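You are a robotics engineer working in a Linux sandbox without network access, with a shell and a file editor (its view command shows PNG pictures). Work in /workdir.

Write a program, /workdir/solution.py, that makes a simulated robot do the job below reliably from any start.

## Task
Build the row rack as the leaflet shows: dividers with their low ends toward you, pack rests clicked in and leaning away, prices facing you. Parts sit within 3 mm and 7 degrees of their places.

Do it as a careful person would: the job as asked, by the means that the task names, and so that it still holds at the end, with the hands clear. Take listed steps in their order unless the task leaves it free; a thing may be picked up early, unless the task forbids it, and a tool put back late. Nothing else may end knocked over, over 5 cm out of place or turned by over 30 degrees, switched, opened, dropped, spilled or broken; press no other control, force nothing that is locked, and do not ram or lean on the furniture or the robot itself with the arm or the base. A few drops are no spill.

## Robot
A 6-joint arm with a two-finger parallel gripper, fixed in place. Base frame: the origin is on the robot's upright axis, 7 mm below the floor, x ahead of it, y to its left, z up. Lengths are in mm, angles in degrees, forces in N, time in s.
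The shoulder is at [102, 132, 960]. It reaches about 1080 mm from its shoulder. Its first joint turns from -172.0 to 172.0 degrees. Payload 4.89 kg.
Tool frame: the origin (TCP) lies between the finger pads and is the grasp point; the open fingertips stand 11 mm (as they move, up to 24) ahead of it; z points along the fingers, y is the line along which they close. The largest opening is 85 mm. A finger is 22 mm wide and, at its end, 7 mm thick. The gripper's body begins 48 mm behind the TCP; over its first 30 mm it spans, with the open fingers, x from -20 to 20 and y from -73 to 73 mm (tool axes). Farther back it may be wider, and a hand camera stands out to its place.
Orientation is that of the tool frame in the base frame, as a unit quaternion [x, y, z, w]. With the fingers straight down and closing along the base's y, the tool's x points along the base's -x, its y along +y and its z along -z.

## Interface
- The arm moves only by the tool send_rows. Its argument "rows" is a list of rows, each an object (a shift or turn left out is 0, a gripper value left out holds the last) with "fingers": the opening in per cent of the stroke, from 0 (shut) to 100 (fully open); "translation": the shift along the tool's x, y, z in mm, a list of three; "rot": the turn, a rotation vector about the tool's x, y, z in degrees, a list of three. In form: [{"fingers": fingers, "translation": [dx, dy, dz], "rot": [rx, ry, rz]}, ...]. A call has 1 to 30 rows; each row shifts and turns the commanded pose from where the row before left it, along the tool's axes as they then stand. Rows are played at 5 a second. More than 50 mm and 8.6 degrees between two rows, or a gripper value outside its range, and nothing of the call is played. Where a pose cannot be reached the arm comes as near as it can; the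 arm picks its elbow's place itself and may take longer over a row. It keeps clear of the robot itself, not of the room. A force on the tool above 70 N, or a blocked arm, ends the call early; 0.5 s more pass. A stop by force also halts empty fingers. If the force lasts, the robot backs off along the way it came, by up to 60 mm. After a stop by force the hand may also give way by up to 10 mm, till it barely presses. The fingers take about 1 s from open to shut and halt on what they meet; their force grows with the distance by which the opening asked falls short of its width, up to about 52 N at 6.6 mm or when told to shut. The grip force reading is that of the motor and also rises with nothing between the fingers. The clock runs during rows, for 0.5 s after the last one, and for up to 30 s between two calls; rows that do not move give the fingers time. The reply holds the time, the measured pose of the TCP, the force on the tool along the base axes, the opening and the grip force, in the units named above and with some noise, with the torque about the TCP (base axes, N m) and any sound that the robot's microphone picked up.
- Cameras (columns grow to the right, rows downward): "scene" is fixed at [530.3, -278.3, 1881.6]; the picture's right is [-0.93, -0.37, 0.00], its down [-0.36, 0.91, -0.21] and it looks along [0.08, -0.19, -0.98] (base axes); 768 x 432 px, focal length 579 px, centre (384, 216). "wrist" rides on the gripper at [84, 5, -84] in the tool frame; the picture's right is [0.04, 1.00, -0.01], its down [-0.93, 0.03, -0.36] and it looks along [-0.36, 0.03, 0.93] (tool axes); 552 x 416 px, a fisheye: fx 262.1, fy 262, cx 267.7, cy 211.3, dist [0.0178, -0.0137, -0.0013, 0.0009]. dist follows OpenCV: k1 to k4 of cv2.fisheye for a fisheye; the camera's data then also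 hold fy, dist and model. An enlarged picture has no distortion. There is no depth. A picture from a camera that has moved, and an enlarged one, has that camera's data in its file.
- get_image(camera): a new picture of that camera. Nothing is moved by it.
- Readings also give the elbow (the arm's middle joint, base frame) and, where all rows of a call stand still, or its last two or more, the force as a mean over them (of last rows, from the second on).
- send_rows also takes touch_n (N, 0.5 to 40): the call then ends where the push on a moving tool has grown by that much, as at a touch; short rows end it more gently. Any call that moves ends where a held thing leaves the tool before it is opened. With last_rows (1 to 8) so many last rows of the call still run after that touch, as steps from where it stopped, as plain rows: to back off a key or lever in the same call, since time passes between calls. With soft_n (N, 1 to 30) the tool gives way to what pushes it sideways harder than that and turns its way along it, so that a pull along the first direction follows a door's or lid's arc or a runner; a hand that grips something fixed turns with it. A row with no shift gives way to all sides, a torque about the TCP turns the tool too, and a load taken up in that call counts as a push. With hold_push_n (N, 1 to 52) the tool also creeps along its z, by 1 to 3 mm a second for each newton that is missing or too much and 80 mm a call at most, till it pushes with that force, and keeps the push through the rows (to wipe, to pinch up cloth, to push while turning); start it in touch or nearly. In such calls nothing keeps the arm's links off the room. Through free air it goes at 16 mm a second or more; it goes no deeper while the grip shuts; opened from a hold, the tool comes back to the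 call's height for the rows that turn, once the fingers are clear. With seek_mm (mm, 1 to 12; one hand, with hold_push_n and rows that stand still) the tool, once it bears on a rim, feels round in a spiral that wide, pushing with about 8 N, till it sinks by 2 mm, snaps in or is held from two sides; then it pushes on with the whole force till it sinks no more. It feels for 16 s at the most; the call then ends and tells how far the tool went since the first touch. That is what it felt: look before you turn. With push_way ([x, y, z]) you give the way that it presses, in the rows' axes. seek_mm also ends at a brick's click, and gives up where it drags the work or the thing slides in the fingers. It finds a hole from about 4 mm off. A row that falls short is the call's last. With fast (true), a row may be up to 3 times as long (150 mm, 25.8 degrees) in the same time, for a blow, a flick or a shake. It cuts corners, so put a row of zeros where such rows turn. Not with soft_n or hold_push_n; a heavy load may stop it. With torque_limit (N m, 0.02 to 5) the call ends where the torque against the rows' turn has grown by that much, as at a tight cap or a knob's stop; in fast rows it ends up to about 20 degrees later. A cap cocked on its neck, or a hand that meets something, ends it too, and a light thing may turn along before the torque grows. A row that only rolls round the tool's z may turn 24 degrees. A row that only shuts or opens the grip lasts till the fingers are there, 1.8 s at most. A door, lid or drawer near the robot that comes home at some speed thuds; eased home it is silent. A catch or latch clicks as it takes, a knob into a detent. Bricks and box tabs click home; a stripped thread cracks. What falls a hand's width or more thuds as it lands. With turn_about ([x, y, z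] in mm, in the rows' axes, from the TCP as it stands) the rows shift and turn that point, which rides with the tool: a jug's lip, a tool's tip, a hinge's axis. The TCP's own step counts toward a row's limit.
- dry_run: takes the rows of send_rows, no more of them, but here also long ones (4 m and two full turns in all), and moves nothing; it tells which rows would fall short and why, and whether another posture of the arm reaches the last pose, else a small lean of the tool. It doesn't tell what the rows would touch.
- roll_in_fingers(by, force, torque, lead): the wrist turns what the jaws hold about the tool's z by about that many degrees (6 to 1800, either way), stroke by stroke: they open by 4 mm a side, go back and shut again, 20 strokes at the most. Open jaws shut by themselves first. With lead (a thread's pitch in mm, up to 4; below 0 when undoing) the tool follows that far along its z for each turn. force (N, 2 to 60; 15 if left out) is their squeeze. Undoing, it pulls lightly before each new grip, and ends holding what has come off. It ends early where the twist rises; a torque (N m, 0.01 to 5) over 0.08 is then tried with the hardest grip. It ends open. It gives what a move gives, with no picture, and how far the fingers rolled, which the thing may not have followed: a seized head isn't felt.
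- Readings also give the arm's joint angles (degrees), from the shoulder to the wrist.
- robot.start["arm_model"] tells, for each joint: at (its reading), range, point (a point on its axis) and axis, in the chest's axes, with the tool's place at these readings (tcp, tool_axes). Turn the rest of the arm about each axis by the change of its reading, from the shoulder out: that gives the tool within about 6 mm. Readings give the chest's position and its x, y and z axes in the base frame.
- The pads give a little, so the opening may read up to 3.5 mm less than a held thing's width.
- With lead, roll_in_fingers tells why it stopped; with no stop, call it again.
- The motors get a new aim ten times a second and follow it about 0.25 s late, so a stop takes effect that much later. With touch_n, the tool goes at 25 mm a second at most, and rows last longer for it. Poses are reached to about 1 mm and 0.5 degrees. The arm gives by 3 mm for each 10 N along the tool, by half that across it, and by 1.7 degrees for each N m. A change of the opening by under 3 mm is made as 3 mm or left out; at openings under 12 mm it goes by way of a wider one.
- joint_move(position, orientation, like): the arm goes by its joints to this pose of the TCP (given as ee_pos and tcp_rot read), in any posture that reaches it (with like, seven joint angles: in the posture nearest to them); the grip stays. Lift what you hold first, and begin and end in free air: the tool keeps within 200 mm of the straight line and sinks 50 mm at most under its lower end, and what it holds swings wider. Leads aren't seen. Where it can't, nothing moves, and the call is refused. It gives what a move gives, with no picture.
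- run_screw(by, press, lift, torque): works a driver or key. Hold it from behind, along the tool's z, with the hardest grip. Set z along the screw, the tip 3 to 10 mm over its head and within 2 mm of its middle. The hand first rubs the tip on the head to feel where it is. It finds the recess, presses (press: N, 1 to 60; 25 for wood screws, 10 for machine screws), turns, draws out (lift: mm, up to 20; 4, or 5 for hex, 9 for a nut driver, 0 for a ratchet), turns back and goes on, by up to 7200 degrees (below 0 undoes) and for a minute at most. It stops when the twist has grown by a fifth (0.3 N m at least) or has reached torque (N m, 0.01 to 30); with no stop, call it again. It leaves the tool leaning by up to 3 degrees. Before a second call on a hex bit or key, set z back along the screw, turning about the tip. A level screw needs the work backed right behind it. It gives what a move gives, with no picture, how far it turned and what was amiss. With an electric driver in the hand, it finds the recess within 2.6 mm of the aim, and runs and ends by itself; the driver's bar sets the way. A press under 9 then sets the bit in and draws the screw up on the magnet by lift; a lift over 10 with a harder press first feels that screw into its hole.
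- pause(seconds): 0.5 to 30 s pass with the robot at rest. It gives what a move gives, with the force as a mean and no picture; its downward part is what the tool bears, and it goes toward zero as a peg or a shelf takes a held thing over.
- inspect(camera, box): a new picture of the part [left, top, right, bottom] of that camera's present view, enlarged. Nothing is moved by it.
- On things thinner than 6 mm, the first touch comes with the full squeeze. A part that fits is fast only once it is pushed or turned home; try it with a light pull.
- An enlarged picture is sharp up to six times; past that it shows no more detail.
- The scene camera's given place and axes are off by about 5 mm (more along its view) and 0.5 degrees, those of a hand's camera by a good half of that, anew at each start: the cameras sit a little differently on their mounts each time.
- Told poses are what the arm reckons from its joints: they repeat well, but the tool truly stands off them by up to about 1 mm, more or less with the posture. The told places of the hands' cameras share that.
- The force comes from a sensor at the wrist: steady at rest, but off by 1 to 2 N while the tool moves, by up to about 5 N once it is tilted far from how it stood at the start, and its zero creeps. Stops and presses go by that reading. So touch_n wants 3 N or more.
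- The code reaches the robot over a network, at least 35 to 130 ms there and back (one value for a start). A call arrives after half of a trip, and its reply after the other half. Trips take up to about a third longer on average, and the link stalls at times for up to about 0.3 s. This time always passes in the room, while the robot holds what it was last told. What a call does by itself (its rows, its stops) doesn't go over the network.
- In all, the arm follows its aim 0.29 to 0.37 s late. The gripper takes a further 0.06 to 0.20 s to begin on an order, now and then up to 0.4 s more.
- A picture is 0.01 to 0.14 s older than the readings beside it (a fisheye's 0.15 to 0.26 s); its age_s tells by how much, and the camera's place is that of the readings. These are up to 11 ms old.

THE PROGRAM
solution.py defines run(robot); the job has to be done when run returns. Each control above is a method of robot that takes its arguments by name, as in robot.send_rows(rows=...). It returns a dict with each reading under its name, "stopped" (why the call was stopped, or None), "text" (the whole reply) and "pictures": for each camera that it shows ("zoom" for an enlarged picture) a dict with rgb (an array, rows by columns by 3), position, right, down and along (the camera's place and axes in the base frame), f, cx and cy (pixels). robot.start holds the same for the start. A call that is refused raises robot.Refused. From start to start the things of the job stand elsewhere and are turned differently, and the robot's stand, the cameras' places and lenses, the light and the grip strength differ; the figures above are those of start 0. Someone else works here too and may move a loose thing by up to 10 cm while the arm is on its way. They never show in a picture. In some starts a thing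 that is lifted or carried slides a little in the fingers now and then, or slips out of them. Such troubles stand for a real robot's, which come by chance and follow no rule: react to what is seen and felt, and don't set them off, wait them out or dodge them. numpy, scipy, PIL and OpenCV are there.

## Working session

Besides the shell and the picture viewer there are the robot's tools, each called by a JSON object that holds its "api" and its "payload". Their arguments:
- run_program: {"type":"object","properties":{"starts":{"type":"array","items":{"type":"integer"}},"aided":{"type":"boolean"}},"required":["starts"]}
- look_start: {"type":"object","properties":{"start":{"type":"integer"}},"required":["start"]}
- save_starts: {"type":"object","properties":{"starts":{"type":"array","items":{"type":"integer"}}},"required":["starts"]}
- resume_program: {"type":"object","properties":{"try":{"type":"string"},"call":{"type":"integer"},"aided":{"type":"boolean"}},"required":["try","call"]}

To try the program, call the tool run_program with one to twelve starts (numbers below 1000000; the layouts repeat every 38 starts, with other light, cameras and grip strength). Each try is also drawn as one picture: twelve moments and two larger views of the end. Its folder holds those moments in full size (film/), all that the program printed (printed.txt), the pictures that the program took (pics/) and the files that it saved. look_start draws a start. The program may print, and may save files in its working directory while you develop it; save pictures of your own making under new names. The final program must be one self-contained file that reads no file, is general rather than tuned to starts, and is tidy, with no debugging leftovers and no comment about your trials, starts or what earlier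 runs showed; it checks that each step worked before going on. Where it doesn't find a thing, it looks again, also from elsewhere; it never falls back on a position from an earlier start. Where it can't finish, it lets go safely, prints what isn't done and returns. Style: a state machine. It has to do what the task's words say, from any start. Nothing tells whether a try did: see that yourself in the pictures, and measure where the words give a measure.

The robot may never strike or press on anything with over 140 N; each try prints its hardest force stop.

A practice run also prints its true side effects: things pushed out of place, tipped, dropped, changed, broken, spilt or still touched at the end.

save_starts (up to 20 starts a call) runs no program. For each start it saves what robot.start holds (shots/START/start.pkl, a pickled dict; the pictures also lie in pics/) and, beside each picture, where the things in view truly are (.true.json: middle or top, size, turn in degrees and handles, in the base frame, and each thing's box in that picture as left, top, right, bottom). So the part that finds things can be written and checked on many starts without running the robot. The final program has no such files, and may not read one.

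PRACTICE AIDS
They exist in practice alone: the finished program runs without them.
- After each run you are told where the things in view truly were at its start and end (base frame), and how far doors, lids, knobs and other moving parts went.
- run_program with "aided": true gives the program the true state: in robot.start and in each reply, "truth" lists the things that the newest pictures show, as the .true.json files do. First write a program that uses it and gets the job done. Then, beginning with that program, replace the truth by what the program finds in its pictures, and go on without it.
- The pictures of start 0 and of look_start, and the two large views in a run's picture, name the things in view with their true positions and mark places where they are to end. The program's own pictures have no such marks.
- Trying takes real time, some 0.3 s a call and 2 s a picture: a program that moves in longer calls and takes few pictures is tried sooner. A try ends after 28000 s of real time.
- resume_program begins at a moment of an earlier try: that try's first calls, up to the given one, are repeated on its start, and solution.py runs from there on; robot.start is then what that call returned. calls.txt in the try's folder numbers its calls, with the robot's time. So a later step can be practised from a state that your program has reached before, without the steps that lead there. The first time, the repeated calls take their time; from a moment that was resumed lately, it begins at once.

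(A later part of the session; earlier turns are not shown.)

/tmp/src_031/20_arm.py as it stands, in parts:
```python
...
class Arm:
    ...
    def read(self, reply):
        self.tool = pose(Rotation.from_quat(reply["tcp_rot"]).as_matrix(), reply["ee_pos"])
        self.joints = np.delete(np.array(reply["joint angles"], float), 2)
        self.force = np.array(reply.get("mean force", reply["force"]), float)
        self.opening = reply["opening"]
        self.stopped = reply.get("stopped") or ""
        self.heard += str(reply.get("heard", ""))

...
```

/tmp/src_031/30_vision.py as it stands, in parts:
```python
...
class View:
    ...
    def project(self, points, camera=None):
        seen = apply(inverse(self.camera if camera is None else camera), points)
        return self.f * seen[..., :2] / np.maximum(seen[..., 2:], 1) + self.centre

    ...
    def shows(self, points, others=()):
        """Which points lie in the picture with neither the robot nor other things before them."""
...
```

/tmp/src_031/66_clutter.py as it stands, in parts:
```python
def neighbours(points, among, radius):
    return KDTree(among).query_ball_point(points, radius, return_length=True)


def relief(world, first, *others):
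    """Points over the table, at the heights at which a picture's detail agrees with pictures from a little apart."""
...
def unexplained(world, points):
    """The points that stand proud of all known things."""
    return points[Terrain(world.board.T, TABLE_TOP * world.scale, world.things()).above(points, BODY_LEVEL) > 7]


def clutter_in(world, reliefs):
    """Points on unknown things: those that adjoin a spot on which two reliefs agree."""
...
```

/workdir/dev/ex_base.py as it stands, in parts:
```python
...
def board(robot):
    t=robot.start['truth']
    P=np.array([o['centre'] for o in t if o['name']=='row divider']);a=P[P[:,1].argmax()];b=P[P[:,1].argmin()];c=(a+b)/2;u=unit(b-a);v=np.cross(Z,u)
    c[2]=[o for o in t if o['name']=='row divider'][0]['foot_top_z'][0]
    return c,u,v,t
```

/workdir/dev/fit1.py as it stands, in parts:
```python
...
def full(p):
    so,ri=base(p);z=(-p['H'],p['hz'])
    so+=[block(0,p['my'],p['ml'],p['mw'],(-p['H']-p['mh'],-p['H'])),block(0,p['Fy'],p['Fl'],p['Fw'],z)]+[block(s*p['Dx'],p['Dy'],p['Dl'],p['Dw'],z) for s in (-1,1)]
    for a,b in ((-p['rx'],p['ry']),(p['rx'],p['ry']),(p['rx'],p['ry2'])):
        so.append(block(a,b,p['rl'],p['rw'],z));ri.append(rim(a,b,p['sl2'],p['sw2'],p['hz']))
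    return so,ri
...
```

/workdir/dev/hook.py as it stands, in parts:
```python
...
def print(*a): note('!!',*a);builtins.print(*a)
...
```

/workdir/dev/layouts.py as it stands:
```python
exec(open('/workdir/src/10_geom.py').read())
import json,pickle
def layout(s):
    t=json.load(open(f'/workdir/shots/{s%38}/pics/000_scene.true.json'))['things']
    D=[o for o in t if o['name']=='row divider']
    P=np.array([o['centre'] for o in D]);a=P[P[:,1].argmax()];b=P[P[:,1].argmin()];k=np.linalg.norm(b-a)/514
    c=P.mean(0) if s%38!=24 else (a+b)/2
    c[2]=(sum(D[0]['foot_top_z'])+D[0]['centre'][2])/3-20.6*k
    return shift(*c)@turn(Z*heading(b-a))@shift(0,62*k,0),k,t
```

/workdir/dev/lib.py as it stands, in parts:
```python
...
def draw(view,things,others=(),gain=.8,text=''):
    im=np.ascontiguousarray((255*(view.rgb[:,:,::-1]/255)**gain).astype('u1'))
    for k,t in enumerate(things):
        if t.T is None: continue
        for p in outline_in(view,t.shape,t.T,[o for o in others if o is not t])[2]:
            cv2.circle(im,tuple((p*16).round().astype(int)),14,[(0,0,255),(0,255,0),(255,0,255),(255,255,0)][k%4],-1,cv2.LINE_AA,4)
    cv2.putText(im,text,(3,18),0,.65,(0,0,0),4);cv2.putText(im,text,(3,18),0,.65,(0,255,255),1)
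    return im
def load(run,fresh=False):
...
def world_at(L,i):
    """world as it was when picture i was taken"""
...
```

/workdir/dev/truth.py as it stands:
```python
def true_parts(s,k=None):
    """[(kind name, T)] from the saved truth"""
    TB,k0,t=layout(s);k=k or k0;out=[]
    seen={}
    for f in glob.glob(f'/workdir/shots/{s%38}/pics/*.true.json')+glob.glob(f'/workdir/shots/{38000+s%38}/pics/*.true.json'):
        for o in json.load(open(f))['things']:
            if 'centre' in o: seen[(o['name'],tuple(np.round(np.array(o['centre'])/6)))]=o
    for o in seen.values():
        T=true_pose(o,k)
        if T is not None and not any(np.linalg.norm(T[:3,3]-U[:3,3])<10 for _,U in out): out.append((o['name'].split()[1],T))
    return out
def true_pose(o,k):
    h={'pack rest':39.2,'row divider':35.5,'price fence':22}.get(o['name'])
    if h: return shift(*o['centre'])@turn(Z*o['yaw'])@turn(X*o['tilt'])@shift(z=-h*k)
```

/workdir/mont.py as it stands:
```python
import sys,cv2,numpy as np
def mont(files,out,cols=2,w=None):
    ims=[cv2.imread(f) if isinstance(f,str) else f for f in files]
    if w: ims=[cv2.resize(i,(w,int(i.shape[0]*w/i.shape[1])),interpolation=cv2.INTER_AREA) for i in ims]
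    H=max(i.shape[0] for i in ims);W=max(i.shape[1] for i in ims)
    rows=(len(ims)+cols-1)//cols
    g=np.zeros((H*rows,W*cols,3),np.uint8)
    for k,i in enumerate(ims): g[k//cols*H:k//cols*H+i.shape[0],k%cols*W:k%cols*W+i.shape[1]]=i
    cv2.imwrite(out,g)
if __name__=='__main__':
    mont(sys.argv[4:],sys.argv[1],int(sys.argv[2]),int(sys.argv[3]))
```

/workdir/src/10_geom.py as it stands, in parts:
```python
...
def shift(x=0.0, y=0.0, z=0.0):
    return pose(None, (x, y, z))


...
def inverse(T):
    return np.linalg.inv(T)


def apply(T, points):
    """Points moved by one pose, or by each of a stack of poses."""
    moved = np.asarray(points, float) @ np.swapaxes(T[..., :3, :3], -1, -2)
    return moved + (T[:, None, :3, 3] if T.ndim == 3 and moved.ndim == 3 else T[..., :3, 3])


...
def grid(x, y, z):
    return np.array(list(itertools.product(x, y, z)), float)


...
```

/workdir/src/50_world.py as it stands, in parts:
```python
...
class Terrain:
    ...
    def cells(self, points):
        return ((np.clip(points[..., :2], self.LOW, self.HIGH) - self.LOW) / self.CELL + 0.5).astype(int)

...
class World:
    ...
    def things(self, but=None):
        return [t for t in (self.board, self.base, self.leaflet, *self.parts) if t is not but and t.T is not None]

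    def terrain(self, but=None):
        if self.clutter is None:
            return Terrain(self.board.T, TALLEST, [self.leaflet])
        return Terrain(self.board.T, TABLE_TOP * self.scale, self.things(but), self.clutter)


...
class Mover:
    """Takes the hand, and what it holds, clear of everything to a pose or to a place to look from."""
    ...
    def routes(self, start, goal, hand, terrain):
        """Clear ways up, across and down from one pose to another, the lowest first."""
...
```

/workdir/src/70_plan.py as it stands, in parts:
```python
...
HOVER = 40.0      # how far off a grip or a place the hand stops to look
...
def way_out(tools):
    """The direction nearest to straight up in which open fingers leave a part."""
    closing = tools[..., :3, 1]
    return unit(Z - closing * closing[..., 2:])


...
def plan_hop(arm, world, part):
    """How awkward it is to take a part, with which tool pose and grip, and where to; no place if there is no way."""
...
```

{"api": "run_program", "payload": {"starts": [76000,76003,76007,76009,76016,76020,76023,76027,76028,76035,76036,76037]}}

```text
start 76000: the program ran to its end; ended at 2512 s after 1314 calls; force stops 0; side effects: none; picture: runs/033_start76000/film.png
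truly, at the start (base frame, mm): row divider middle [820.0, -406.0, 793.0], turned 123.0 degrees; row divider middle [781.0, -432.0, 793.0], turned 123.0 degrees; row divider middle [435.0, -659.0, 793.0], turned 123.0 degrees; row divider middle [396.0, -685.0, 793.0], turned 123.0 degrees; price fence middle [566.0, -453.0, 777.0], turned 43.0 degrees; price fence middle [466.0, -543.0, 780.0], turned 33.0 degrees; price fence middle [662.0, -414.0, 780.0], turned 33.0 degrees; pack rest middle [973.0, -484.0, 754.0], turned 90.0 degrees; pack rest middle [477.0, -850.0, 759.0], turned 20.0 degrees; pack rest middle [346.0, -770.0, 754.0], turned 134.0 degrees; row rack parts board middle [624.0, -569.0, 759.0], turned -147.0 degrees
truly, at the end (base frame, mm): row divider middle [769.0, -518.0, 797.0], turned -57.0 degrees; row divider middle [686.0, -573.0, 797.0], turned -57.0 degrees; row divider middle [517.0, -683.0, 797.0], turned -57.0 degrees; row divider middle [602.0, -628.0, 797.0], turned -57.0 degrees; price fence middle [697.0, -500.0, 783.0], turned 33.0 degrees; price fence middle [716.0, -443.0, 757.0], turned 36.0 degrees; price fence middle [531.0, -609.0, 783.0], turned -147.0 degrees; pack rest middle [569.0, -667.0, 801.0], turned -147.0 degrees; pack rest middle [736.0, -558.0, 801.0], turned -147.0 degrees; pack rest middle [652.0, -613.0, 801.0], turned -147.0 degrees
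PUT: dropped on purpose
PUT: dropped on purpose
PLAN: there is no way to take the fence home
JUDGE: it can't be seen which face of the fence has the price
PUT: dropped on purpose
PLAN: there is no way to take the fence home
PLAN: there is no way to take the fence home
TAKE: the fingers met something on the way to the part
TAKE: the fingers did not close on the part
TAKE: the fingers did not close on the part
TAKE: the part slipped out of the fingers
TAKE: the fingers met something on the way to the part
TAKE: the fingers met something on the way to the part
TAKE: the fingers met something on the way to the part
TAKE: the fingers met something on the way to the part
TAKE: the fingers met something on the way to the part
TAKE: the fingers met something on the way to the part
TAKE: the fingers met something on the way to the part
TAKE: the fingers met something on the way to the part
Not fitted: fence

start 76003: the program ran to its end; ended at 1608 s after 1023 calls; force stops 0; side effects: none; picture: runs/033_start76003/film.png
truly, at the start (base frame, mm): row divider middle [820.0, -192.0, 782.0], turned 130.0 degrees; row divider middle [783.0, -224.0, 782.0], turned 130.0 degrees; row divider middle [449.0, -508.0, 782.0], turned 130.0 degrees; row divider middle [412.0, -541.0, 782.0], turned 130.0 degrees; price fence middle [561.0, -302.0, 768.0], turned 40.0 degrees; price fence middle [467.0, -383.0, 768.0], turned 40.0 degrees; price fence middle [656.0, -221.0, 768.0], turned 40.0 degrees; pack rest middle [938.0, -242.0, 746.0], turned 107.0 degrees; pack rest middle [503.0, -668.0, 749.0], turned -102.0 degrees; pack rest middle [376.0, -594.0, 740.0], turned 45.0 degrees; yellow t-shirt middle [366.0, -769.0, 770.0], its own corners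 (two of the hem, then the upper outer ends) [[319.0, -699.0, 735.0], [391.0, -757.0, 735.0], [299.0, -848.0, 734.0], [385.0, -677.0, 735.0]], the middle of its top edge [370.0, -881.0, 740.0], 17% lying open
truly, at the end (base frame, mm): row divider middle [780.0, -317.0, 786.0], turned -50.0 degrees; row divider middle [702.0, -384.0, 786.0], turned -50.0 degrees; row divider middle [539.0, -523.0, 786.0], turned -50.0 degrees; row divider middle [619.0, -454.0, 786.0], turned -50.0 degrees; price fence middle [703.0, -307.0, 772.0], turned -140.0 degrees; price fence middle [623.0, -375.0, 772.0], turned -140.0 degrees; price fence middle [543.0, -443.0, 772.0], turned -140.0 degrees; pack rest middle [751.0, -362.0, 791.0], turned -140.0 degrees; pack rest middle [591.0, -499.0, 791.0], turned -140.0 degrees; pack rest middle [671.0, -431.0, 791.0], turned -140.0 degrees
PUT: the part slipped out of the fingers
TAKE: the pack rest is no longer where it was
PUT: the part slipped out of the fingers
PUT: dropped on purpose
PUT: the fence did not go in
PUT: the fence did not go in
The rack is built.

start 76007: the program ran to its end; ended at 2452 s after 1504 calls; force stops 0; side effects: ct shelf was pushed out of place; ct base was pushed out of place; picture: runs/033_start76007/film.png
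truly, at the start (base frame, mm): row divider middle [805.0, -46.0, 791.0], turned -36.0 degrees; row divider middle [777.0, -84.0, 791.0], turned -36.0 degrees; row divider middle [528.0, -433.0, 791.0], turned -36.0 degrees; row divider middle [500.0, -470.0, 791.0], turned -36.0 degrees; price fence middle [586.0, -209.0, 777.0], turned -126.0 degrees; price fence middle [514.0, -307.0, 777.0], turned -126.0 degrees; price fence middle [703.0, -110.0, 754.0], turned -126.0 degrees; pack rest middle [968.0, -84.0, 755.0], turned -76.0 degrees; pack rest middle [654.0, -600.0, 754.0], turned 153.0 degrees; pack rest middle [433.0, -511.0, 750.0], turned -131.0 degrees; glue shelf middle [581.0, -277.0, 787.0], turned -128.0 degrees
truly, at the end (base frame, mm): row divider middle [798.0, -170.0, 795.0], turned -36.0 degrees; row divider middle [736.0, -254.0, 795.0], turned -36.0 degrees; row divider middle [616.0, -423.0, 795.0], turned -36.0 degrees; row divider middle [678.0, -336.0, 795.0], turned -36.0 degrees; price fence middle [722.0, -179.0, 781.0], turned -126.0 degrees; price fence middle [661.0, -263.0, 781.0], turned -126.0 degrees; price fence middle [720.0, -117.0, 754.0], turned -128.0 degrees; pack rest middle [659.0, -389.0, 800.0], turned -126.0 degrees; pack rest middle [780.0, -221.0, 800.0], turned -125.0 degrees; pack rest middle [719.0, -305.0, 800.0], turned -126.0 degrees; glue shelf middle [598.0, -279.0, 771.0], turned -126.0 degrees; thumb nut middle [355.0, -640.0, 750.0], turned 67.0 degrees; row rack parts board middle [677.0, -275.0, 756.0], turned -126.0 degrees
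PUT: dropped on purpose
PUT: dropped on purpose
JUDGE: it can't be seen which face of the fence has the price
PLAN: there is no way to take the fence home
PUT: the part slipped out of the fingers
PUT: the fence did not go in
PUT: the fence did not go in
PUT: the fence did not go in
PUT: the fence did not go in
TAKE: the arm was stopped in row 8: the arm was blocked (forearm on something outside); the commanded pose is now the measured one
TAKE: the arm was stopped in row 9: the arm was blocked; the commanded pose is now the measured one
TAKE: the fingers met something on the way to the part
TAKE: the arm was stopped in row 15: the arm was blocked (forearm on something outside); the commanded pose is now the measured one
TAKE: the arm was stopped in row 14: the arm was blocked; the commanded pose is now the measured one
TAKE: the fingers did not close on the part
TAKE: the fingers did not close on the part
TAKE: the fingers did not close on the part
TAKE: the fingers did not close on the part
TAKE: the fingers did not close on the part
TAKE: the fingers did not close on the part
TAKE: the fingers did not close on the part
TAKE: the fingers did not close on the part
TAKE: the fingers did not close on the part
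TAKE: the fingers did not close on the part
TAKE: the fingers did not close on the part
TAKE: the fingers did not close on the part
TAKE: the fingers did not close on the part
TAKE: the fingers did not close on the part
TAKE: the fingers did not close on the part
TAKE: the fingers did not close on the part
TAKE: the fingers did not close on the part
TAKE: the fingers did not close on the part
TAKE: the fingers did not close on the part
PUT: dropped on purpose
PLAN: there is no way to take the fence home
TAKE: the fingers did not close on the part
TAKE: the fingers did not close on the part
TAKE: the fingers did not close on the part
PLAN: there is no way to take the fence home
PLAN: there is no way to take the fence home
PLAN: there is no way to take the fence home
TAKE: the fingers did not close on the part
TAKE: the fingers did not close on the part
TAKE: the fingers did not close on the part
PLAN: there is no way to take the fence home
Not fitted: fence

start 76009: the program ran to its end; ended at 4376 s after 2673 calls; force stops 0; side effects: none; picture: runs/033_start76009/film.png
truly, at the start (base frame, mm): row divider middle [920.0, -329.0, 792.0], turned 122.0 degrees; row divider middle [879.0, -354.0, 792.0], turned 122.0 degrees; row divider middle [509.0, -581.0, 792.0], turned 122.0 degrees; row divider middle [467.0, -607.0, 792.0], turned 122.0 degrees; price fence middle [650.0, -397.0, 777.0], turned 32.0 degrees; price fence middle [545.0, -461.0, 777.0], turned 32.0 degrees; price fence middle [755.0, -332.0, 777.0], turned 32.0 degrees; pack rest middle [959.0, -499.0, 759.0], turned 92.0 degrees; pack rest middle [510.0, -758.0, 757.0], turned -81.0 degrees; pack rest middle [203.0, -734.0, 750.0], turned -50.0 degrees; stand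 pillar middle [519.0, -223.0, 752.0], turned -136.0 degrees
truly, at the end (base frame, mm): row divider middle [737.0, -433.0, 771.0], turned -25.0 degrees; row divider middle [719.0, -502.0, 774.0], turned -173.0 degrees; row divider middle [863.0, -440.0, 796.0], turned -58.0 degrees; row divider middle [596.0, -608.0, 796.0], turned -58.0 degrees; price fence middle [921.0, -329.0, 777.0], turned -58.0 degrees; price fence middle [879.0, -354.0, 777.0], turned 121.0 degrees; price fence middle [610.0, -532.0, 781.0], turned -148.0 degrees; pack rest middle [960.0, -499.0, 759.0], turned 92.0 degrees; pack rest middle [737.0, -538.0, 800.0], turned -148.0 degrees; pack rest middle [825.0, -482.0, 800.0], turned -147.0 degrees; stand pillar middle [519.0, -223.0, 752.0], turned -136.0 degrees
 is no way to take the divider home
PUT: dropped on purpose
PUT: the fence did not go in
PUT: the fence did not go in
PUT: the fence did not go in
PUT: the fence did not go in
PUT: the fence did not go in
PUT: the fence did not go in
PUT: the fence did not go in
PUT: the fence did not go in
PUT: the fence did not go in
PUT: the fence did not go in
PUT: the fence did not go in
PUT: the fence did not go in
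PUT: the fence did not go in
PUT: the fence did not go in
PUT: the fence did not go in
PUT: the fence did not go in
PUT: the fence did not go in
PUT: the fence did not go in
PUT: the fence did not go in
PUT: the fence did not go in
PUT: the fence did not go in
PUT: the fence did not go in
PUT: the fence did not go in
PUT: dropped on purpose
JUDGE: it can't be seen which face of the fence has the price
PUT: the fence did not go in
PUT: the fence did not go in
PUT: the fence did not go in
PUT: the fence did not go in
PUT: the fence did not go in
PUT: the fence did not go in
PUT: the fence did not go in
PUT: the fence did not go in
PUT: the fence did not go in
PUT: the fence did not go in
PUT: the fence did not go in
PUT: the fence did not go in
PUT: the fence did not go in
PUT: the fence did not go in
PUT: the fence did not go in
PUT: the fence did not go in
PUT: the fence did not go in
PUT: the fence did not go in
PUT: the fence did not go in
PUT: the fence did not go in
PUT: the fence did not go in
PLAN: there is no way to take the pack rest home
PLAN: there is no way to take the pack rest home
TAKE: the divider is no longer where it was
LOCATE: there is no clear way for the arm
LOCATE: there is no clear way for the arm
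LOCATE: there is no clear way for the arm
LOCATE: there is no clear way for the arm
LOCATE: there is no clear way for the arm
LOCATE: there is no clear way for the arm
LOCATE: there is no clear way for the arm
LOCATE: there is no clear way for the arm
LOCATE: there is no clear way for the arm
LOCATE: there is no clear way for the arm
LOCATE: there is no clear way for the arm
LOCATE: there is no clear way for the arm
LOCATE: there is no clear way for the arm
LOCATE: there is no clear way for the arm
LOCATE: there is no clear way for the arm
LOCATE: there is no clear way for the arm
LOCATE: there is no clear way for the arm
LOCATE: there is no clear way for the arm
LOCATE: there is no clear way for the arm
LOCATE: there is no clear way for the arm
LOCATE: there is no clear way for the arm
Not fitted: pack rest, divider, divider, fence, fence

start 76016: the program ran to its end; ended at 3742 s after 1830 calls; force stops 0; side effects: none; picture: runs/033_start76016/film.png
truly, at the start (base frame, mm): row divider middle [816.0, -244.0, 791.0], turned 138.0 degrees; row divider middle [785.0, -279.0, 791.0], turned 138.0 degrees; row divider middle [507.0, -585.0, 791.0], turned 138.0 degrees; row divider middle [476.0, -620.0, 791.0], turned 138.0 degrees; price fence middle [675.0, -302.0, 774.0], turned -134.0 degrees; price fence middle [580.0, -352.0, 774.0], turned 33.0 degrees; price fence middle [508.0, -465.0, 777.0], turned 48.0 degrees; pack rest middle [957.0, -296.0, 755.0], turned -125.0 degrees; pack rest middle [535.0, -732.0, 757.0], turned -165.0 degrees; pack rest middle [369.0, -592.0, 756.0], turned 75.0 degrees
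truly, at the end (base frame, mm): row divider middle [795.0, -363.0, 794.0], turned -42.0 degrees; row divider middle [596.0, -584.0, 794.0], turned -42.0 degrees; row divider middle [661.0, -512.0, 794.0], turned -42.0 degrees; row divider middle [727.0, -440.0, 794.0], turned -42.0 degrees; price fence middle [721.0, -365.0, 781.0], turned -132.0 degrees; price fence middle [547.0, -342.0, 751.0], turned 45.0 degrees; price fence middle [525.0, -520.0, 755.0], turned 47.0 degrees; pack rest middle [639.0, -559.0, 799.0], turned -132.0 degrees; pack rest middle [772.0, -411.0, 799.0], turned -132.0 degrees; pack rest middle [705.0, -485.0, 799.0], turned -132.0 degrees
PUT: the part slipped out of the fingers
PUT: dropped on purpose
TAKE: the part slipped out of the fingers
TAKE: the part slipped out of the fingers
PUT: the divider did not go in
PUT: dropped on purpose
JUDGE: it can't be seen which face of the fence has the price
PUT: dropped on purpose
TAKE: the fingers met something on the way to the part
TAKE: the fingers met something on the way to the part
PLAN: there is no way to take the fence home
TAKE: the fingers met something on the way to the part
TAKE: the fingers met something on the way to the part
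TAKE: the fingers met something on the way to the part
TAKE: the fingers met something on the way to the part
TAKE: the fingers met something on the way to the part
TAKE: the fingers met something on the way to the part
TAKE: the fingers met something on the way to the part
TAKE: the fingers met something on the way to the part
TAKE: the fingers met something on the way to the part
TAKE: the fingers did not close on the part
Not fitted: fence, fence

start 76020: the program ran to its end; ended at 1969 s after 1224 calls; force stops 0; side effects: none; picture: runs/033_start76020/film.png
truly, at the start (base frame, mm): row divider middle [921.0, -196.0, 779.0], turned 136.0 degrees; row divider middle [887.0, -231.0, 779.0], turned 136.0 degrees; row divider middle [589.0, -545.0, 779.0], turned 136.0 degrees; row divider middle [556.0, -580.0, 779.0], turned 136.0 degrees; price fence middle [678.0, -330.0, 765.0], turned 46.0 degrees; price fence middle [763.0, -241.0, 765.0], turned 46.0 degrees; price fence middle [593.0, -420.0, 765.0], turned 46.0 degrees; pack rest middle [1013.0, -169.0, 738.0], turned 134.0 degrees; pack rest middle [670.0, -602.0, 754.0], turned 92.0 degrees; pack rest middle [436.0, -499.0, 742.0], turned 130.0 degrees
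truly, at the end (base frame, mm): row divider middle [897.0, -320.0, 783.0], turned -44.0 degrees; row divider middle [831.0, -265.0, 753.0], turned 47.0 degrees; row divider middle [680.0, -548.0, 783.0], turned -44.0 degrees; row divider middle [753.0, -471.0, 783.0], turned -44.0 degrees; price fence middle [818.0, -319.0, 769.0], turned -134.0 degrees; price fence middle [746.0, -395.0, 769.0], turned -134.0 degrees; price fence middle [674.0, -471.0, 769.0], turned -134.0 degrees; pack rest middle [870.0, -370.0, 788.0], turned -134.0 degrees; pack rest middle [727.0, -521.0, 788.0], turned -134.0 degrees; pack rest middle [799.0, -445.0, 788.0], turned -134.0 degrees
PUT: dropped on purpose
PUT: the part slipped out of the fingers
PUT: dropped on purpose
PLAN: there is no way to take the divider home
PLAN: there is no way to take the divider home
PLAN: there is no way to take the divider home
PUT: dropped on purpose
PUT: the fence did not go in
PUT: the fence did not go in
PUT: dropped on purpose
PLAN: there is no way to take the divider home
PLAN: there is no way to take the divider home
Not fitted: divider

start 76023: the program crashed; ended at 1442 s after 973 calls; force stops 1, the hardest at 119 N; side effects: none; picture: runs/033_start76023/film.png
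truly, at the start (base frame, mm): row divider middle [745.0, 429.0, 795.0], turned 169.0 degrees; row divider middle [736.0, 383.0, 795.0], turned 169.0 degrees; row divider middle [660.0, -23.0, 795.0], turned 169.0 degrees; row divider middle [651.0, -69.0, 795.0], turned 169.0 degrees; price fence middle [585.0, 88.0, 779.0], turned 78.0 degrees; price fence middle [598.0, 183.0, 779.0], turned 71.0 degrees; price fence middle [641.0, 310.0, 781.0], turned 79.0 degrees; pack rest middle [900.0, 427.0, 764.0], turned 56.0 degrees; pack rest middle [816.0, -254.0, 755.0], turned 22.0 degrees; pack rest middle [418.0, -242.0, 771.0], turned 49.0 degrees; row rack parts board middle [726.0, 175.0, 761.0], turned -101.0 degrees; row rack base middle [758.0, 169.0, 765.0], turned -101.0 degrees; glue shelf middle [393.0, 267.0, 759.0], turned 160.0 degrees
truly, at the end (base frame, mm): row divider middle [790.0, 313.0, 799.0], turned -13.0 degrees; row divider middle [768.0, 217.0, 799.0], turned -13.0 degrees; row divider middle [746.0, 119.0, 799.0], turned -13.0 degrees; row divider middle [652.0, -54.0, 775.0], turned -152.0 degrees; price fence middle [726.0, 277.0, 785.0], turned -103.0 degrees; price fence middle [704.0, 180.0, 785.0], turned -103.0 degrees; price fence middle [682.0, 83.0, 785.0], turned -103.0 degrees; pack rest middle [794.0, 261.0, 803.0], turned -104.0 degrees; pack rest middle [750.0, 67.0, 803.0], turned -103.0 degrees; pack rest middle [772.0, 164.0, 803.0], turned -103.0 degrees; row rack base middle [753.0, 168.0, 765.0], turned -103.0 degrees; row rack leaflet middle [971.0, 51.0, 882.0], turned -101.0 degrees; row rack parts board middle [726.0, 175.0, 761.0], turned -101.0 degrees
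TAKE: the arm was stopped in row 7: the force on the tool passed its limit at 119 N (the readings are from after the stop); the commanded pose is now the measured one
PUT: the part slipped out of the fingers
PUT: dropped on purpose
PUT: dropped on purpose
PLAN: there is no way to take the divider home
PLAN: there is no way to take the divider home
PLAN: there is no way to take the divider home
PUT: the part slipped out of the fingers
PUT: the divider did not go in
RETHINK: it can't be seen how the part sits in the fingers
RETHINK: it can't be seen how the part sits in the fingers
RETHINK: it can't be seen how the part sits in the fingers
RETHINK: it can't be seen how the part sits in the fingers
Traceback (most recent call last):
  File "solution.py", line 2186, in run
    try: b.run()
         ~~~~~^^
  File "solution.py", line 1902, in run
    state = getattr(self, state.name.lower())()
  File "solution.py", line 2180, in _m
    TAG[0]=n;note(n.upper(),self.world.parts.index(self.part) if self.part else '','real %.0f'%(time.time()-T0));r=f(self)
                                                                                                                   ~^^^^^^
  File "solution.py", line 1980, in judge
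    lying = world.terrain(but=part).settled(part.kind, part.T)
  File "solution.py", line 918, in settled
    *normal, offset = max(planes[planes[:, 2] > 0.3], key=lambda plane: plane[3] / plane[2])
                      ~~~^^^^^^^^^^^^^^^^^^^^^^^^^^^^^^^^^^^^^^^^^^^^^^^^^^^^^^^^^^^^^^^^^^^
ValueError: max() iterable argument is empty

start 76027: the program ran to its end; ended at 2979 s after 1801 calls; force stops 0; side effects: none; picture: runs/033_start76027/film.png
truly, at the start (base frame, mm): row divider middle [685.0, 391.0, 779.0], turned 172.0 degrees; row divider middle [679.0, 344.0, 779.0], turned 172.0 degrees; row divider middle [624.0, -71.0, 779.0], turned 172.0 degrees; row divider middle [617.0, -118.0, 779.0], turned 172.0 degrees; price fence middle [571.0, 147.0, 765.0], turned 82.0 degrees; price fence middle [587.0, 265.0, 765.0], turned 82.0 degrees; price fence middle [555.0, 30.0, 765.0], turned 82.0 degrees; pack rest middle [774.0, 319.0, 753.0], turned -145.0 degrees; pack rest middle [684.0, -187.0, 739.0], turned 85.0 degrees; pack rest middle [493.0, -163.0, 739.0], turned 45.0 degrees; row rack parts board middle [679.0, 133.0, 744.0], turned -98.0 degrees; row rack base middle [712.0, 129.0, 749.0], turned -98.0 degrees; row rack leaflet middle [955.0, 78.0, 855.0], turned -98.0 degrees
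truly, at the end (base frame, mm): row divider middle [736.0, 279.0, 782.0], turned -8.0 degrees; row divider middle [693.0, 230.0, 759.0], turned 92.0 degrees; row divider middle [696.0, -22.0, 782.0], turned -8.0 degrees; row divider middle [709.0, 78.0, 782.0], turned -8.0 degrees; price fence middle [619.0, -118.0, 765.0], turned 173.0 degrees; price fence middle [662.0, 135.0, 769.0], turned -98.0 degrees; price fence middle [648.0, 35.0, 769.0], turned 82.0 degrees; pack rest middle [744.0, 225.0, 787.0], turned -98.0 degrees; pack rest middle [731.0, 125.0, 787.0], turned -98.0 degrees; pack rest middle [717.0, 26.0, 787.0], turned -97.0 degrees; yellow t-shirt middle [734.0, -330.0, 769.0], its own corners (two of the hem, then the upper outer ends) [[652.0, -309.0, 733.0], [744.0, -303.0, 733.0], [737.0, -432.0, 733.0], [686.0, -248.0, 733.0]], the middle of its top edge [812.0, -410.0, 739.0], 17% lying open; row rack parts board middle [680.0, 133.0, 744.0], turned -98.0 degrees; row rack base middle [712.0, 128.0, 749.0], turned -98.0 degrees
PUT: dropped on purpose
PUT: dropped on purpose
PUT: dropped on purpose
PLAN: there is no way to take the divider home
PLAN: there is no way to take the divider home
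PLAN: there is no way to take the divider home
PUT: the fence did not go in
PUT: the fence did not go in
PUT: the fence did not go in
PUT: the fence did not go in
PUT: the fence did not go in
PUT: the fence did not go in
PUT: the fence did not go in
PUT: the fence did not go in
PUT: the fence did not go in
PUT: the fence did not go in
PUT: the fence did not go in
PUT: the fence did not go in
PUT: the fence did not go in
PUT: the fence did not go in
PUT: the fence did not go in
PUT: the fence did not go in
PUT: the fence did not go in
PUT: the fence did not go in
PUT: the fence did not go in
PUT: the fence did not go in
PUT: the fence did not go in
PUT: the fence did not go in
PUT: the fence did not go in
PUT: the fence did not go in
PUT: the fence did not go in
PUT: dropped on purpose
JUDGE: it can't be seen which face of the fence has the price
PUT: dropped on purpose
JUDGE: it can't be seen which face of the fence has the price
JUDGE: it can't be seen which face of the fence has the price
JUDGE: it can't be seen which face of the fence has the price
JUDGE: it can't be seen which face of the fence has the price
JUDGE: it can't be seen which face of the fence has the price
PLAN: there is no way to take the divider home
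PLAN: there is no way to take the divider home
Not fitted: divider, fence

start 76028: the program ran to its end; ended at 1087 s after 738 calls; force stops 0; side effects: none; picture: runs/033_start76028/film.png
truly, at the start (base frame, mm): row divider middle [516.0, 570.0, 777.0], turned -168.0 degrees; row divider middle [535.0, 509.0, 774.0], turned -167.0 degrees; row divider middle [608.0, 116.0, 777.0], turned -168.0 degrees; row divider middle [618.0, 70.0, 777.0], turned -168.0 degrees; price fence middle [488.0, 304.0, 763.0], turned 102.0 degrees; price fence middle [464.0, 420.0, 763.0], turned -78.0 degrees; price fence middle [528.0, 174.0, 760.0], turned -80.0 degrees; pack rest middle [607.0, 666.0, 737.0], turned -95.0 degrees; pack rest middle [693.0, 84.0, 745.0], turned -179.0 degrees; pack rest middle [479.0, 78.0, 741.0], turned 11.0 degrees; row rack parts board middle [594.0, 326.0, 742.0], turned -78.0 degrees; row rack base middle [627.0, 332.0, 747.0], turned -78.0 degrees; yellow t-shirt middle [797.0, -94.0, 767.0], its own corners (two of the hem, then the upper outer ends) [[713.0, -101.0, 732.0], [798.0, -66.0, 732.0], [833.0, -190.0, 731.0], [725.0, -33.0, 731.0]], the middle of its top edge [897.0, -144.0, 737.0], 17% lying open
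truly, at the end (base frame, mm): row divider middle [600.0, 482.0, 781.0], turned 12.0 degrees; row divider middle [620.0, 382.0, 781.0], turned 12.0 degrees; row divider middle [660.0, 185.0, 781.0], turned 12.0 degrees; row divider middle [640.0, 283.0, 781.0], turned 12.0 degrees; price fence middle [558.0, 420.0, 767.0], turned -78.0 degrees; price fence middle [577.0, 322.0, 767.0], turned -78.0 degrees; price fence middle [596.0, 224.0, 767.0], turned -78.0 degrees; pack rest middle [625.0, 434.0, 785.0], turned -79.0 degrees; pack rest middle [645.0, 336.0, 785.0], turned -79.0 degrees; pack rest middle [665.0, 237.0, 785.0], turned -78.0 degrees; row rack parts board middle [594.0, 326.0, 742.0], turned -78.0 degrees
PUT: the pack rest did not go in
PUT: dropped on purpose
PUT: dropped on purpose
The rack is built.

start 76035: the program ran to its end; ended at 960 s after 666 calls; force stops 0; side effects: none; picture: runs/033_start76035/film.png
truly, at the start (base frame, mm): row divider middle [693.0, 374.0, 786.0], turned -180.0 degrees; row divider middle [693.0, 327.0, 786.0], turned -180.0 degrees; row divider middle [694.0, -83.0, 786.0], turned -180.0 degrees; row divider middle [694.0, -129.0, 786.0], turned -180.0 degrees; price fence middle [614.0, 122.0, 772.0], turned 90.0 degrees; price fence middle [614.0, 239.0, 772.0], turned -90.0 degrees; price fence middle [614.0, 6.0, 772.0], turned -90.0 degrees; pack rest middle [797.0, 421.0, 752.0], turned -172.0 degrees; pack rest middle [845.0, -179.0, 751.0], turned -1.0 degrees; pack rest middle [650.0, -198.0, 746.0], turned 88.0 degrees; glue shelf middle [389.0, -184.0, 750.0], turned -46.0 degrees
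truly, at the end (base frame, mm): row divider middle [758.0, 271.0, 789.0], turned 0.0 degrees; row divider middle [758.0, 172.0, 789.0], turned 0.0 degrees; row divider middle [758.0, -27.0, 789.0], turned 0.0 degrees; row divider middle [757.0, 71.0, 789.0], turned 0.0 degrees; price fence middle [703.0, 221.0, 776.0], turned -90.0 degrees; price fence middle [704.0, 122.0, 776.0], turned -90.0 degrees; price fence middle [704.0, 23.0, 776.0], turned -90.0 degrees; pack rest middle [773.0, 122.0, 794.0], turned -90.0 degrees; pack rest middle [773.0, 221.0, 794.0], turned -90.0 degrees; pack rest middle [773.0, 24.0, 794.0], turned -90.0 degrees; glue shelf middle [389.0, -184.0, 750.0], turned -46.0 degrees; row rack parts board middle [722.0, 122.0, 752.0], turned -90.0 degrees
PUT: dropped on purpose
PUT: the part slipped out of the fingers
PUT: dropped on purpose
The rack is built.

start 76036: the program ran to its end; ended at 1787 s after 1135 calls; force stops 0; side effects: none; picture: runs/033_start76036/film.png
truly, at the start (base frame, mm): row divider middle [817.0, -242.0, 783.0], turned -51.0 degrees; row divider middle [781.0, -272.0, 783.0], turned 129.0 degrees; row divider middle [463.0, -533.0, 783.0], turned 129.0 degrees; row divider middle [427.0, -563.0, 783.0], turned 129.0 degrees; price fence middle [572.0, -341.0, 770.0], turned 39.0 degrees; price fence middle [662.0, -267.0, 770.0], turned 39.0 degrees; price fence middle [481.0, -415.0, 770.0], turned 39.0 degrees; pack rest middle [941.0, -374.0, 749.0], turned 27.0 degrees; pack rest middle [523.0, -708.0, 751.0], turned 44.0 degrees; pack rest middle [304.0, -476.0, 748.0], turned 23.0 degrees; row rack parts board middle [640.0, -424.0, 749.0], turned -141.0 degrees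; row rack base middle [661.0, -449.0, 754.0], turned -141.0 degrees
truly, at the end (base frame, mm): row divider middle [777.0, -356.0, 787.0], turned -51.0 degrees; row divider middle [621.0, -482.0, 787.0], turned -51.0 degrees; row divider middle [544.0, -545.0, 787.0], turned -51.0 degrees; row divider middle [700.0, -419.0, 787.0], turned -51.0 degrees; price fence middle [703.0, -346.0, 773.0], turned -141.0 degrees; price fence middle [712.0, -289.0, 747.0], turned 48.0 degrees; price fence middle [548.0, -472.0, 773.0], turned -141.0 degrees; pack rest middle [746.0, -400.0, 791.0], turned -141.0 degrees; pack rest middle [669.0, -463.0, 791.0], turned -141.0 degrees; pack rest middle [592.0, -525.0, 791.0], turned -141.0 degrees
PUT: the part slipped out of the fingers
PUT: the part slipped out of the fingers
PUT: the part slipped out of the fingers
PUT: the part slipped out of the fingers
PUT: the part slipped out of the fingers
PUT: dropped on purpose
TAKE: the part slipped out of the fingers
TAKE: the fingers did not close on the part
TAKE: the part slipped out of the fingers
PUT: dropped on purpose
PUT: dropped on purpose
PLAN: there is no way to take the fence home
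PLAN: there is no way to take the fence home
PLAN: there is no way to take the fence home
PLAN: there is no way to take the fence home
PLAN: there is no way to take the fence home
Not fitted: fence

start 76037: the program ran to its end; ended at 1051 s after 700 calls; force stops 0; side effects: none; picture: runs/033_start76037/film.png
truly, at the start (base frame, mm): row divider middle [849.0, -136.0, 789.0], turned 140.0 degrees; row divider middle [819.0, -171.0, 789.0], turned 140.0 degrees; row divider middle [555.0, -486.0, 789.0], turned -40.0 degrees; row divider middle [525.0, -521.0, 789.0], turned 140.0 degrees; price fence middle [613.0, -272.0, 772.0], turned 51.0 degrees; price fence middle [532.0, -352.0, 772.0], turned 65.0 degrees; price fence middle [701.0, -188.0, 775.0], turned 50.0 degrees; pack rest middle [983.0, -225.0, 757.0], turned 136.0 degrees; pack rest middle [552.0, -628.0, 749.0], turned -139.0 degrees; pack rest middle [425.0, -473.0, 757.0], turned 10.0 degrees; row rack parts board middle [708.0, -346.0, 755.0], turned -130.0 degrees; row rack base middle [733.0, -367.0, 759.0], turned -130.0 degrees
truly, at the end (base frame, mm): row divider middle [827.0, -258.0, 792.0], turned -41.0 degrees; row divider middle [761.0, -334.0, 792.0], turned -41.0 degrees; row divider middle [634.0, -484.0, 792.0], turned -41.0 degrees; row divider middle [698.0, -408.0, 792.0], turned -41.0 degrees; price fence middle [752.0, -260.0, 779.0], turned -131.0 degrees; price fence middle [689.0, -335.0, 779.0], turned 49.0 degrees; price fence middle [624.0, -410.0, 779.0], turned -131.0 degrees; pack rest middle [806.0, -305.0, 797.0], turned -131.0 degrees; pack rest middle [677.0, -455.0, 797.0], turned -131.0 degrees; pack rest middle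 [741.0, -380.0, 797.0], turned -131.0 degrees
PUT: dropped on purpose
PUT: dropped on purpose
The rack is built.
```

```bash
cd /workdir && grep -n -B12 -A8 '119 N' runs/033_start76023/trace.txt | grep -vE 'CHOOSE' | cut -c1-170; grep -n 'forearm' -B5 runs/033_start76007/trace.txt | grep -E 'plan|match' | cut -c1-150
```

```text
16-  77.6   match 0.45 [2, 4, 6, 8] [ 595.1 -100.2  -15.9  -62.5   62.6   53.9] vs guess [ 4.8  9.   0.5  5.1 -3.6 78.5]
17-  77.6   match 0.88 [2, 4, 6, 8] [ 448.3 -289.2   10.    33.3  126.6   93.1] vs guess [-819.8   -1.8  -18.9   -3.7   -7.     0.9]
18-  77.6   match 0.78 [2, 4, 6, 8] [-294.3   58.4    2.7   28.3  134.9   93.2] vs guess [-0.  0. -0.  0.  0.  0.]
19-  77.6   match 0.76 [2, 4, 6, 8] [374.2 116.1  -5.5  60.9 110.2  78.2] vs guess [-588.4  104.5  305.4   -1.2  -31.4   12.2]
21-  77.6 LOCATE 0 real 393
22- 118.1   match 0.86 [35, 36, 37] [ 448.9 -288.6    9.9   33.6  127.2   93. ] vs guess [-0.1  0.1  0.9  0.4  0.3  0.3]
23- 118.1 JUDGE 0 real 420
24- 118.1 PLAN 0 real 420
25- 118.1   plan 9 grip 35 w 33 cost 22 tilt 62 -> stop [ 230. -150.  -15.] tilt 45 1.0s
26- 118.1 TAKE 0 real 421
27- 122.7      #100 20   F [ 0.6 -0.3  0.4] o 45.1 stopped in row 7: the force on the tool pa 
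28: 122.7 !! TAKE: the arm was stopped in row 7: the force on the tool passed its limit at 119 N (the readings are from after the stop); the commanded pose is now the mea
30- 122.7 LOCATE 0 real 424
31- 130.6   match 0.92 [38, 39, 40] [ 451.3 -288.8    9.4   33.8  127.8   93.4] vs guess [-2.2 -0.2  1.2  0.2  0.6  0.5]
32- 130.6 JUDGE 0 real 433
33- 130.6 PLAN 0 real 433
34- 130.6   plan 24 grip 251 w 33 cost 19 tilt 54 -> stop [ 230. -150.  -15.] tilt 53 0.7s
35- 130.6 TAKE 0 real 434
36- 136.2   still True 41 0.93
575-1317.2   plan 8 grip 2 w 4 cost 0 tilt 50 -> home [-103.  -53.  -10.] tilt 40 0.6s
609-1361.5   plan 47 grip 30 w 4 cost 11 tilt 58 -> home [-103.  -53.  -10.] tilt 32 0.9s
```

```bash
cd /workdir && sed -n '99,101p' runs/033_start76023/calls.txt | cut -c1-200; cat > /tmp/a.py <<'EOF'
exec(open('/workdir/dev/lib.py').read())
L=load('033_start76023');arm=L['arm'];w,p=world_at(L,38);B=inverse(w.board.T)
v=L['view'](37);start=arm.tool
hop=plan_hop(arm,w,p);m=Mover(arm,L['eyes']);m.world=w;t=w.terrain()
path=next(m.routes(start,shift(*HOVER*way_out(hop.tool))@hop.tool,arm.hand(45,85),t))
hand=arm.hand(45,85)
for T in path[:9]:
    P=apply(B@T,np.vstack([hand.finger_points,hand.body_points]));print((B@T)[:3,3].round(),'low',P[np.argmin(P[:,2])].round())
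h=t.levels[0];c=t.cells(np.array([450,-250.]));h=np.pad(h,200,mode='edge')[c[0]:c[0]+400,c[1]:c[1]+400]
im=cv2.applyColorMap(np.clip((h.T[::-1]+30)*1.5,0,255).astype('u1'),cv2.COLORMAP_TURBO);print(h[h<1000].max())
for T in path[:8]:
    q=t.cells((B@T)[:3,3])-c+200;cv2.circle(im,(int(q[0]),int(400-q[1])),2,(255,255,255),-1)
ims=[cv2.resize(im,(480,480))]
for i in (25,35):
    v=L['view'](i);im=draw(v,[p],text=str(i))
    for q in v.project(w.clutter[::6]): cv2.circle(im,tuple(q.astype(int)),1,(0,255,0),-1)
    ims.append(cv2.resize(im,(480,480)))
mont(ims,'/tmp/m.png',3)
EOF
python /tmp/a.py
```

```text
99 120.7 s dry_run
100 122.7 s send_rows
101 122.8 s dry_run
[ 551. -274.  110.] low [ 578. -280.   83.]
[ 553. -267.   96.] low [ 577. -276.   67.]
[ 553. -261.   83.] low [ 574. -273.   53.]
[ 551. -256.   72.] low [ 569. -270.   41.]
[ 547. -251.   62.] low [ 563. -269.   32.]
[ 542. -248.   55.] low [ 566. -249.   25.]
[ 536. -245.   49.] low [ 558. -250.   18.]
[ 529. -243.   46.] low [ 549. -251.   14.]
[ 522. -241.   45.] low [ 540. -253.   13.]
91.36009
```

View /tmp/m.png

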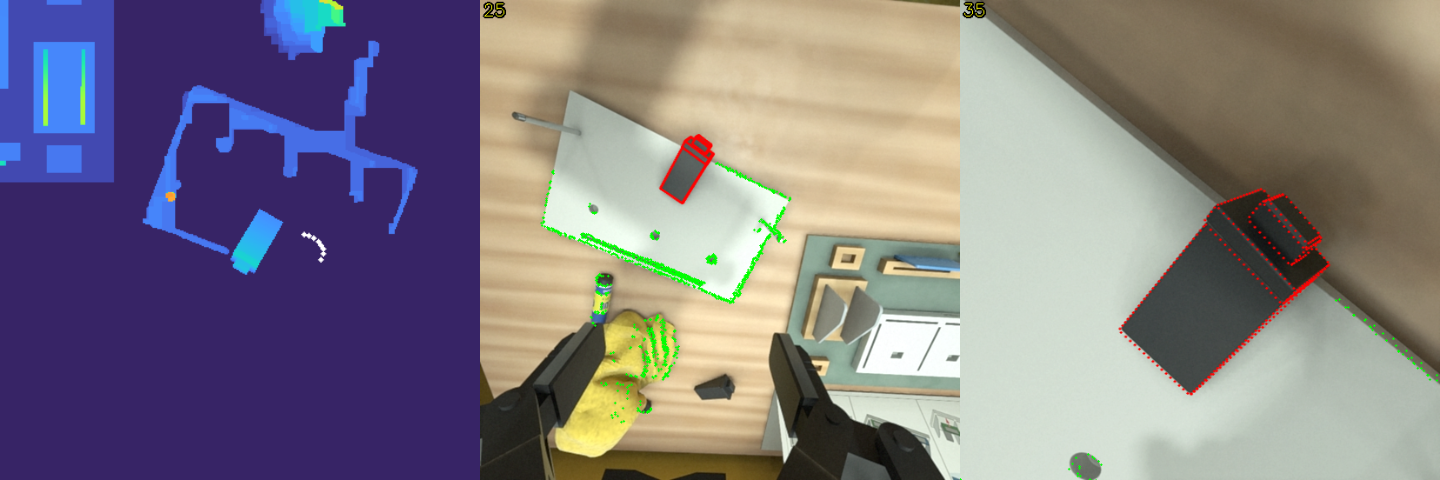

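```bash
cd /workdir && grep -n -A14 'def shows' src/30_vision.py; cat > dev/t_clut.py <<'EOF'
exec(open('/workdir/dev/lib.py').read())
ims=[]
for run in sys.argv[1:]:
    L=load(run);st=L['tagged']('stock');tr=[st[i:i+3] for i in range(0,21,3)]
    i=[i for i,e in enumerate(L['log']) if e['tag']=='locate'][0];w,_=world_at(L,i);f='/tmp/rel_%s.pkl'%run
    if not os.path.exists(f): pickle.dump([relief(w,*t) for t in tr],open(f,'wb'))
    rel=[unexplained(w,r) for r in pickle.load(open(f,'rb'))];P=np.vstack(rel)
    agree=sum(neighbours(P,r,9)>2 for r in rel);cover=sum(np.all([v.shows(P) for v in t],axis=0) for t in tr)
    old=neighbours(P,clutter_in(w,rel),.01)>0
    im=np.full((480,740,3),255,'u1');Q=apply(inverse(w.board.T),P);px=lambda q:(int((q[0]+600)/2),int((350-q[1])/2))
    G=grid(range(-600,880,10),range(-610,350,10),[60]);cv=sum(np.all([v.shows(apply(w.board.T,G)) for v in t],axis=0) for t in tr)
    for q,c in zip(G,cv): cv2.circle(im,px(q),4,(int(150+35*min(c,3)),)*3,-1)
    for t in w.things():
        cv2.polylines(im,[cv2.convexHull(np.array([px(q) for q in apply(inverse(w.board.T),t.corners)]))],True,(0,0,0))
    for q,a,c,o in zip(Q,agree,cover,old): cv2.circle(im,px(q),1 if q[2]<40 else 3,(0,160,0) if o else (255,0,0) if c<=2 else (0,0,255),-1)
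    cv2.putText(im,run,(3,18),0,.6,(0,0,0));ims.append(im)
mont(ims,'/tmp/m.png',2)
EOF
python dev/t_clut.py 033_start76023 033_start76007 >/dev/null & python dev/t_clut.py 033_start76009 033_start76016 >/dev/null; wait; python dev/t_clut.py 033_start76023 033_start76007 033_start76009 033_start76016
```

```text
56:    def shows(self, points, others=()):
57-        """Which points lie in the picture with neither the robot nor other things before them."""
58-        uv, eye = self.project(points), self.eye
59-        shown = np.all((uv > 3) & (uv < self.size - 4), axis=-1)
60-        points = points[shown]
61-        along = unit(points - eye) @ (self.spheres - eye).T
62-        beside = dot(self.spheres - eye, self.spheres - eye) - along ** 2
63-        clear = ~np.any((along > 0) & (beside < LINK_RADIUS ** 2), axis=-1)
64-        for thing in self.in_front:
65-            clear &= ~thing.hides(eye, points, grow=1.0)
66-        for thing in others:
67-            clear &= ~thing.hides(eye, points)
68-        shown[shown] = clear
69-        return shown
70-
```

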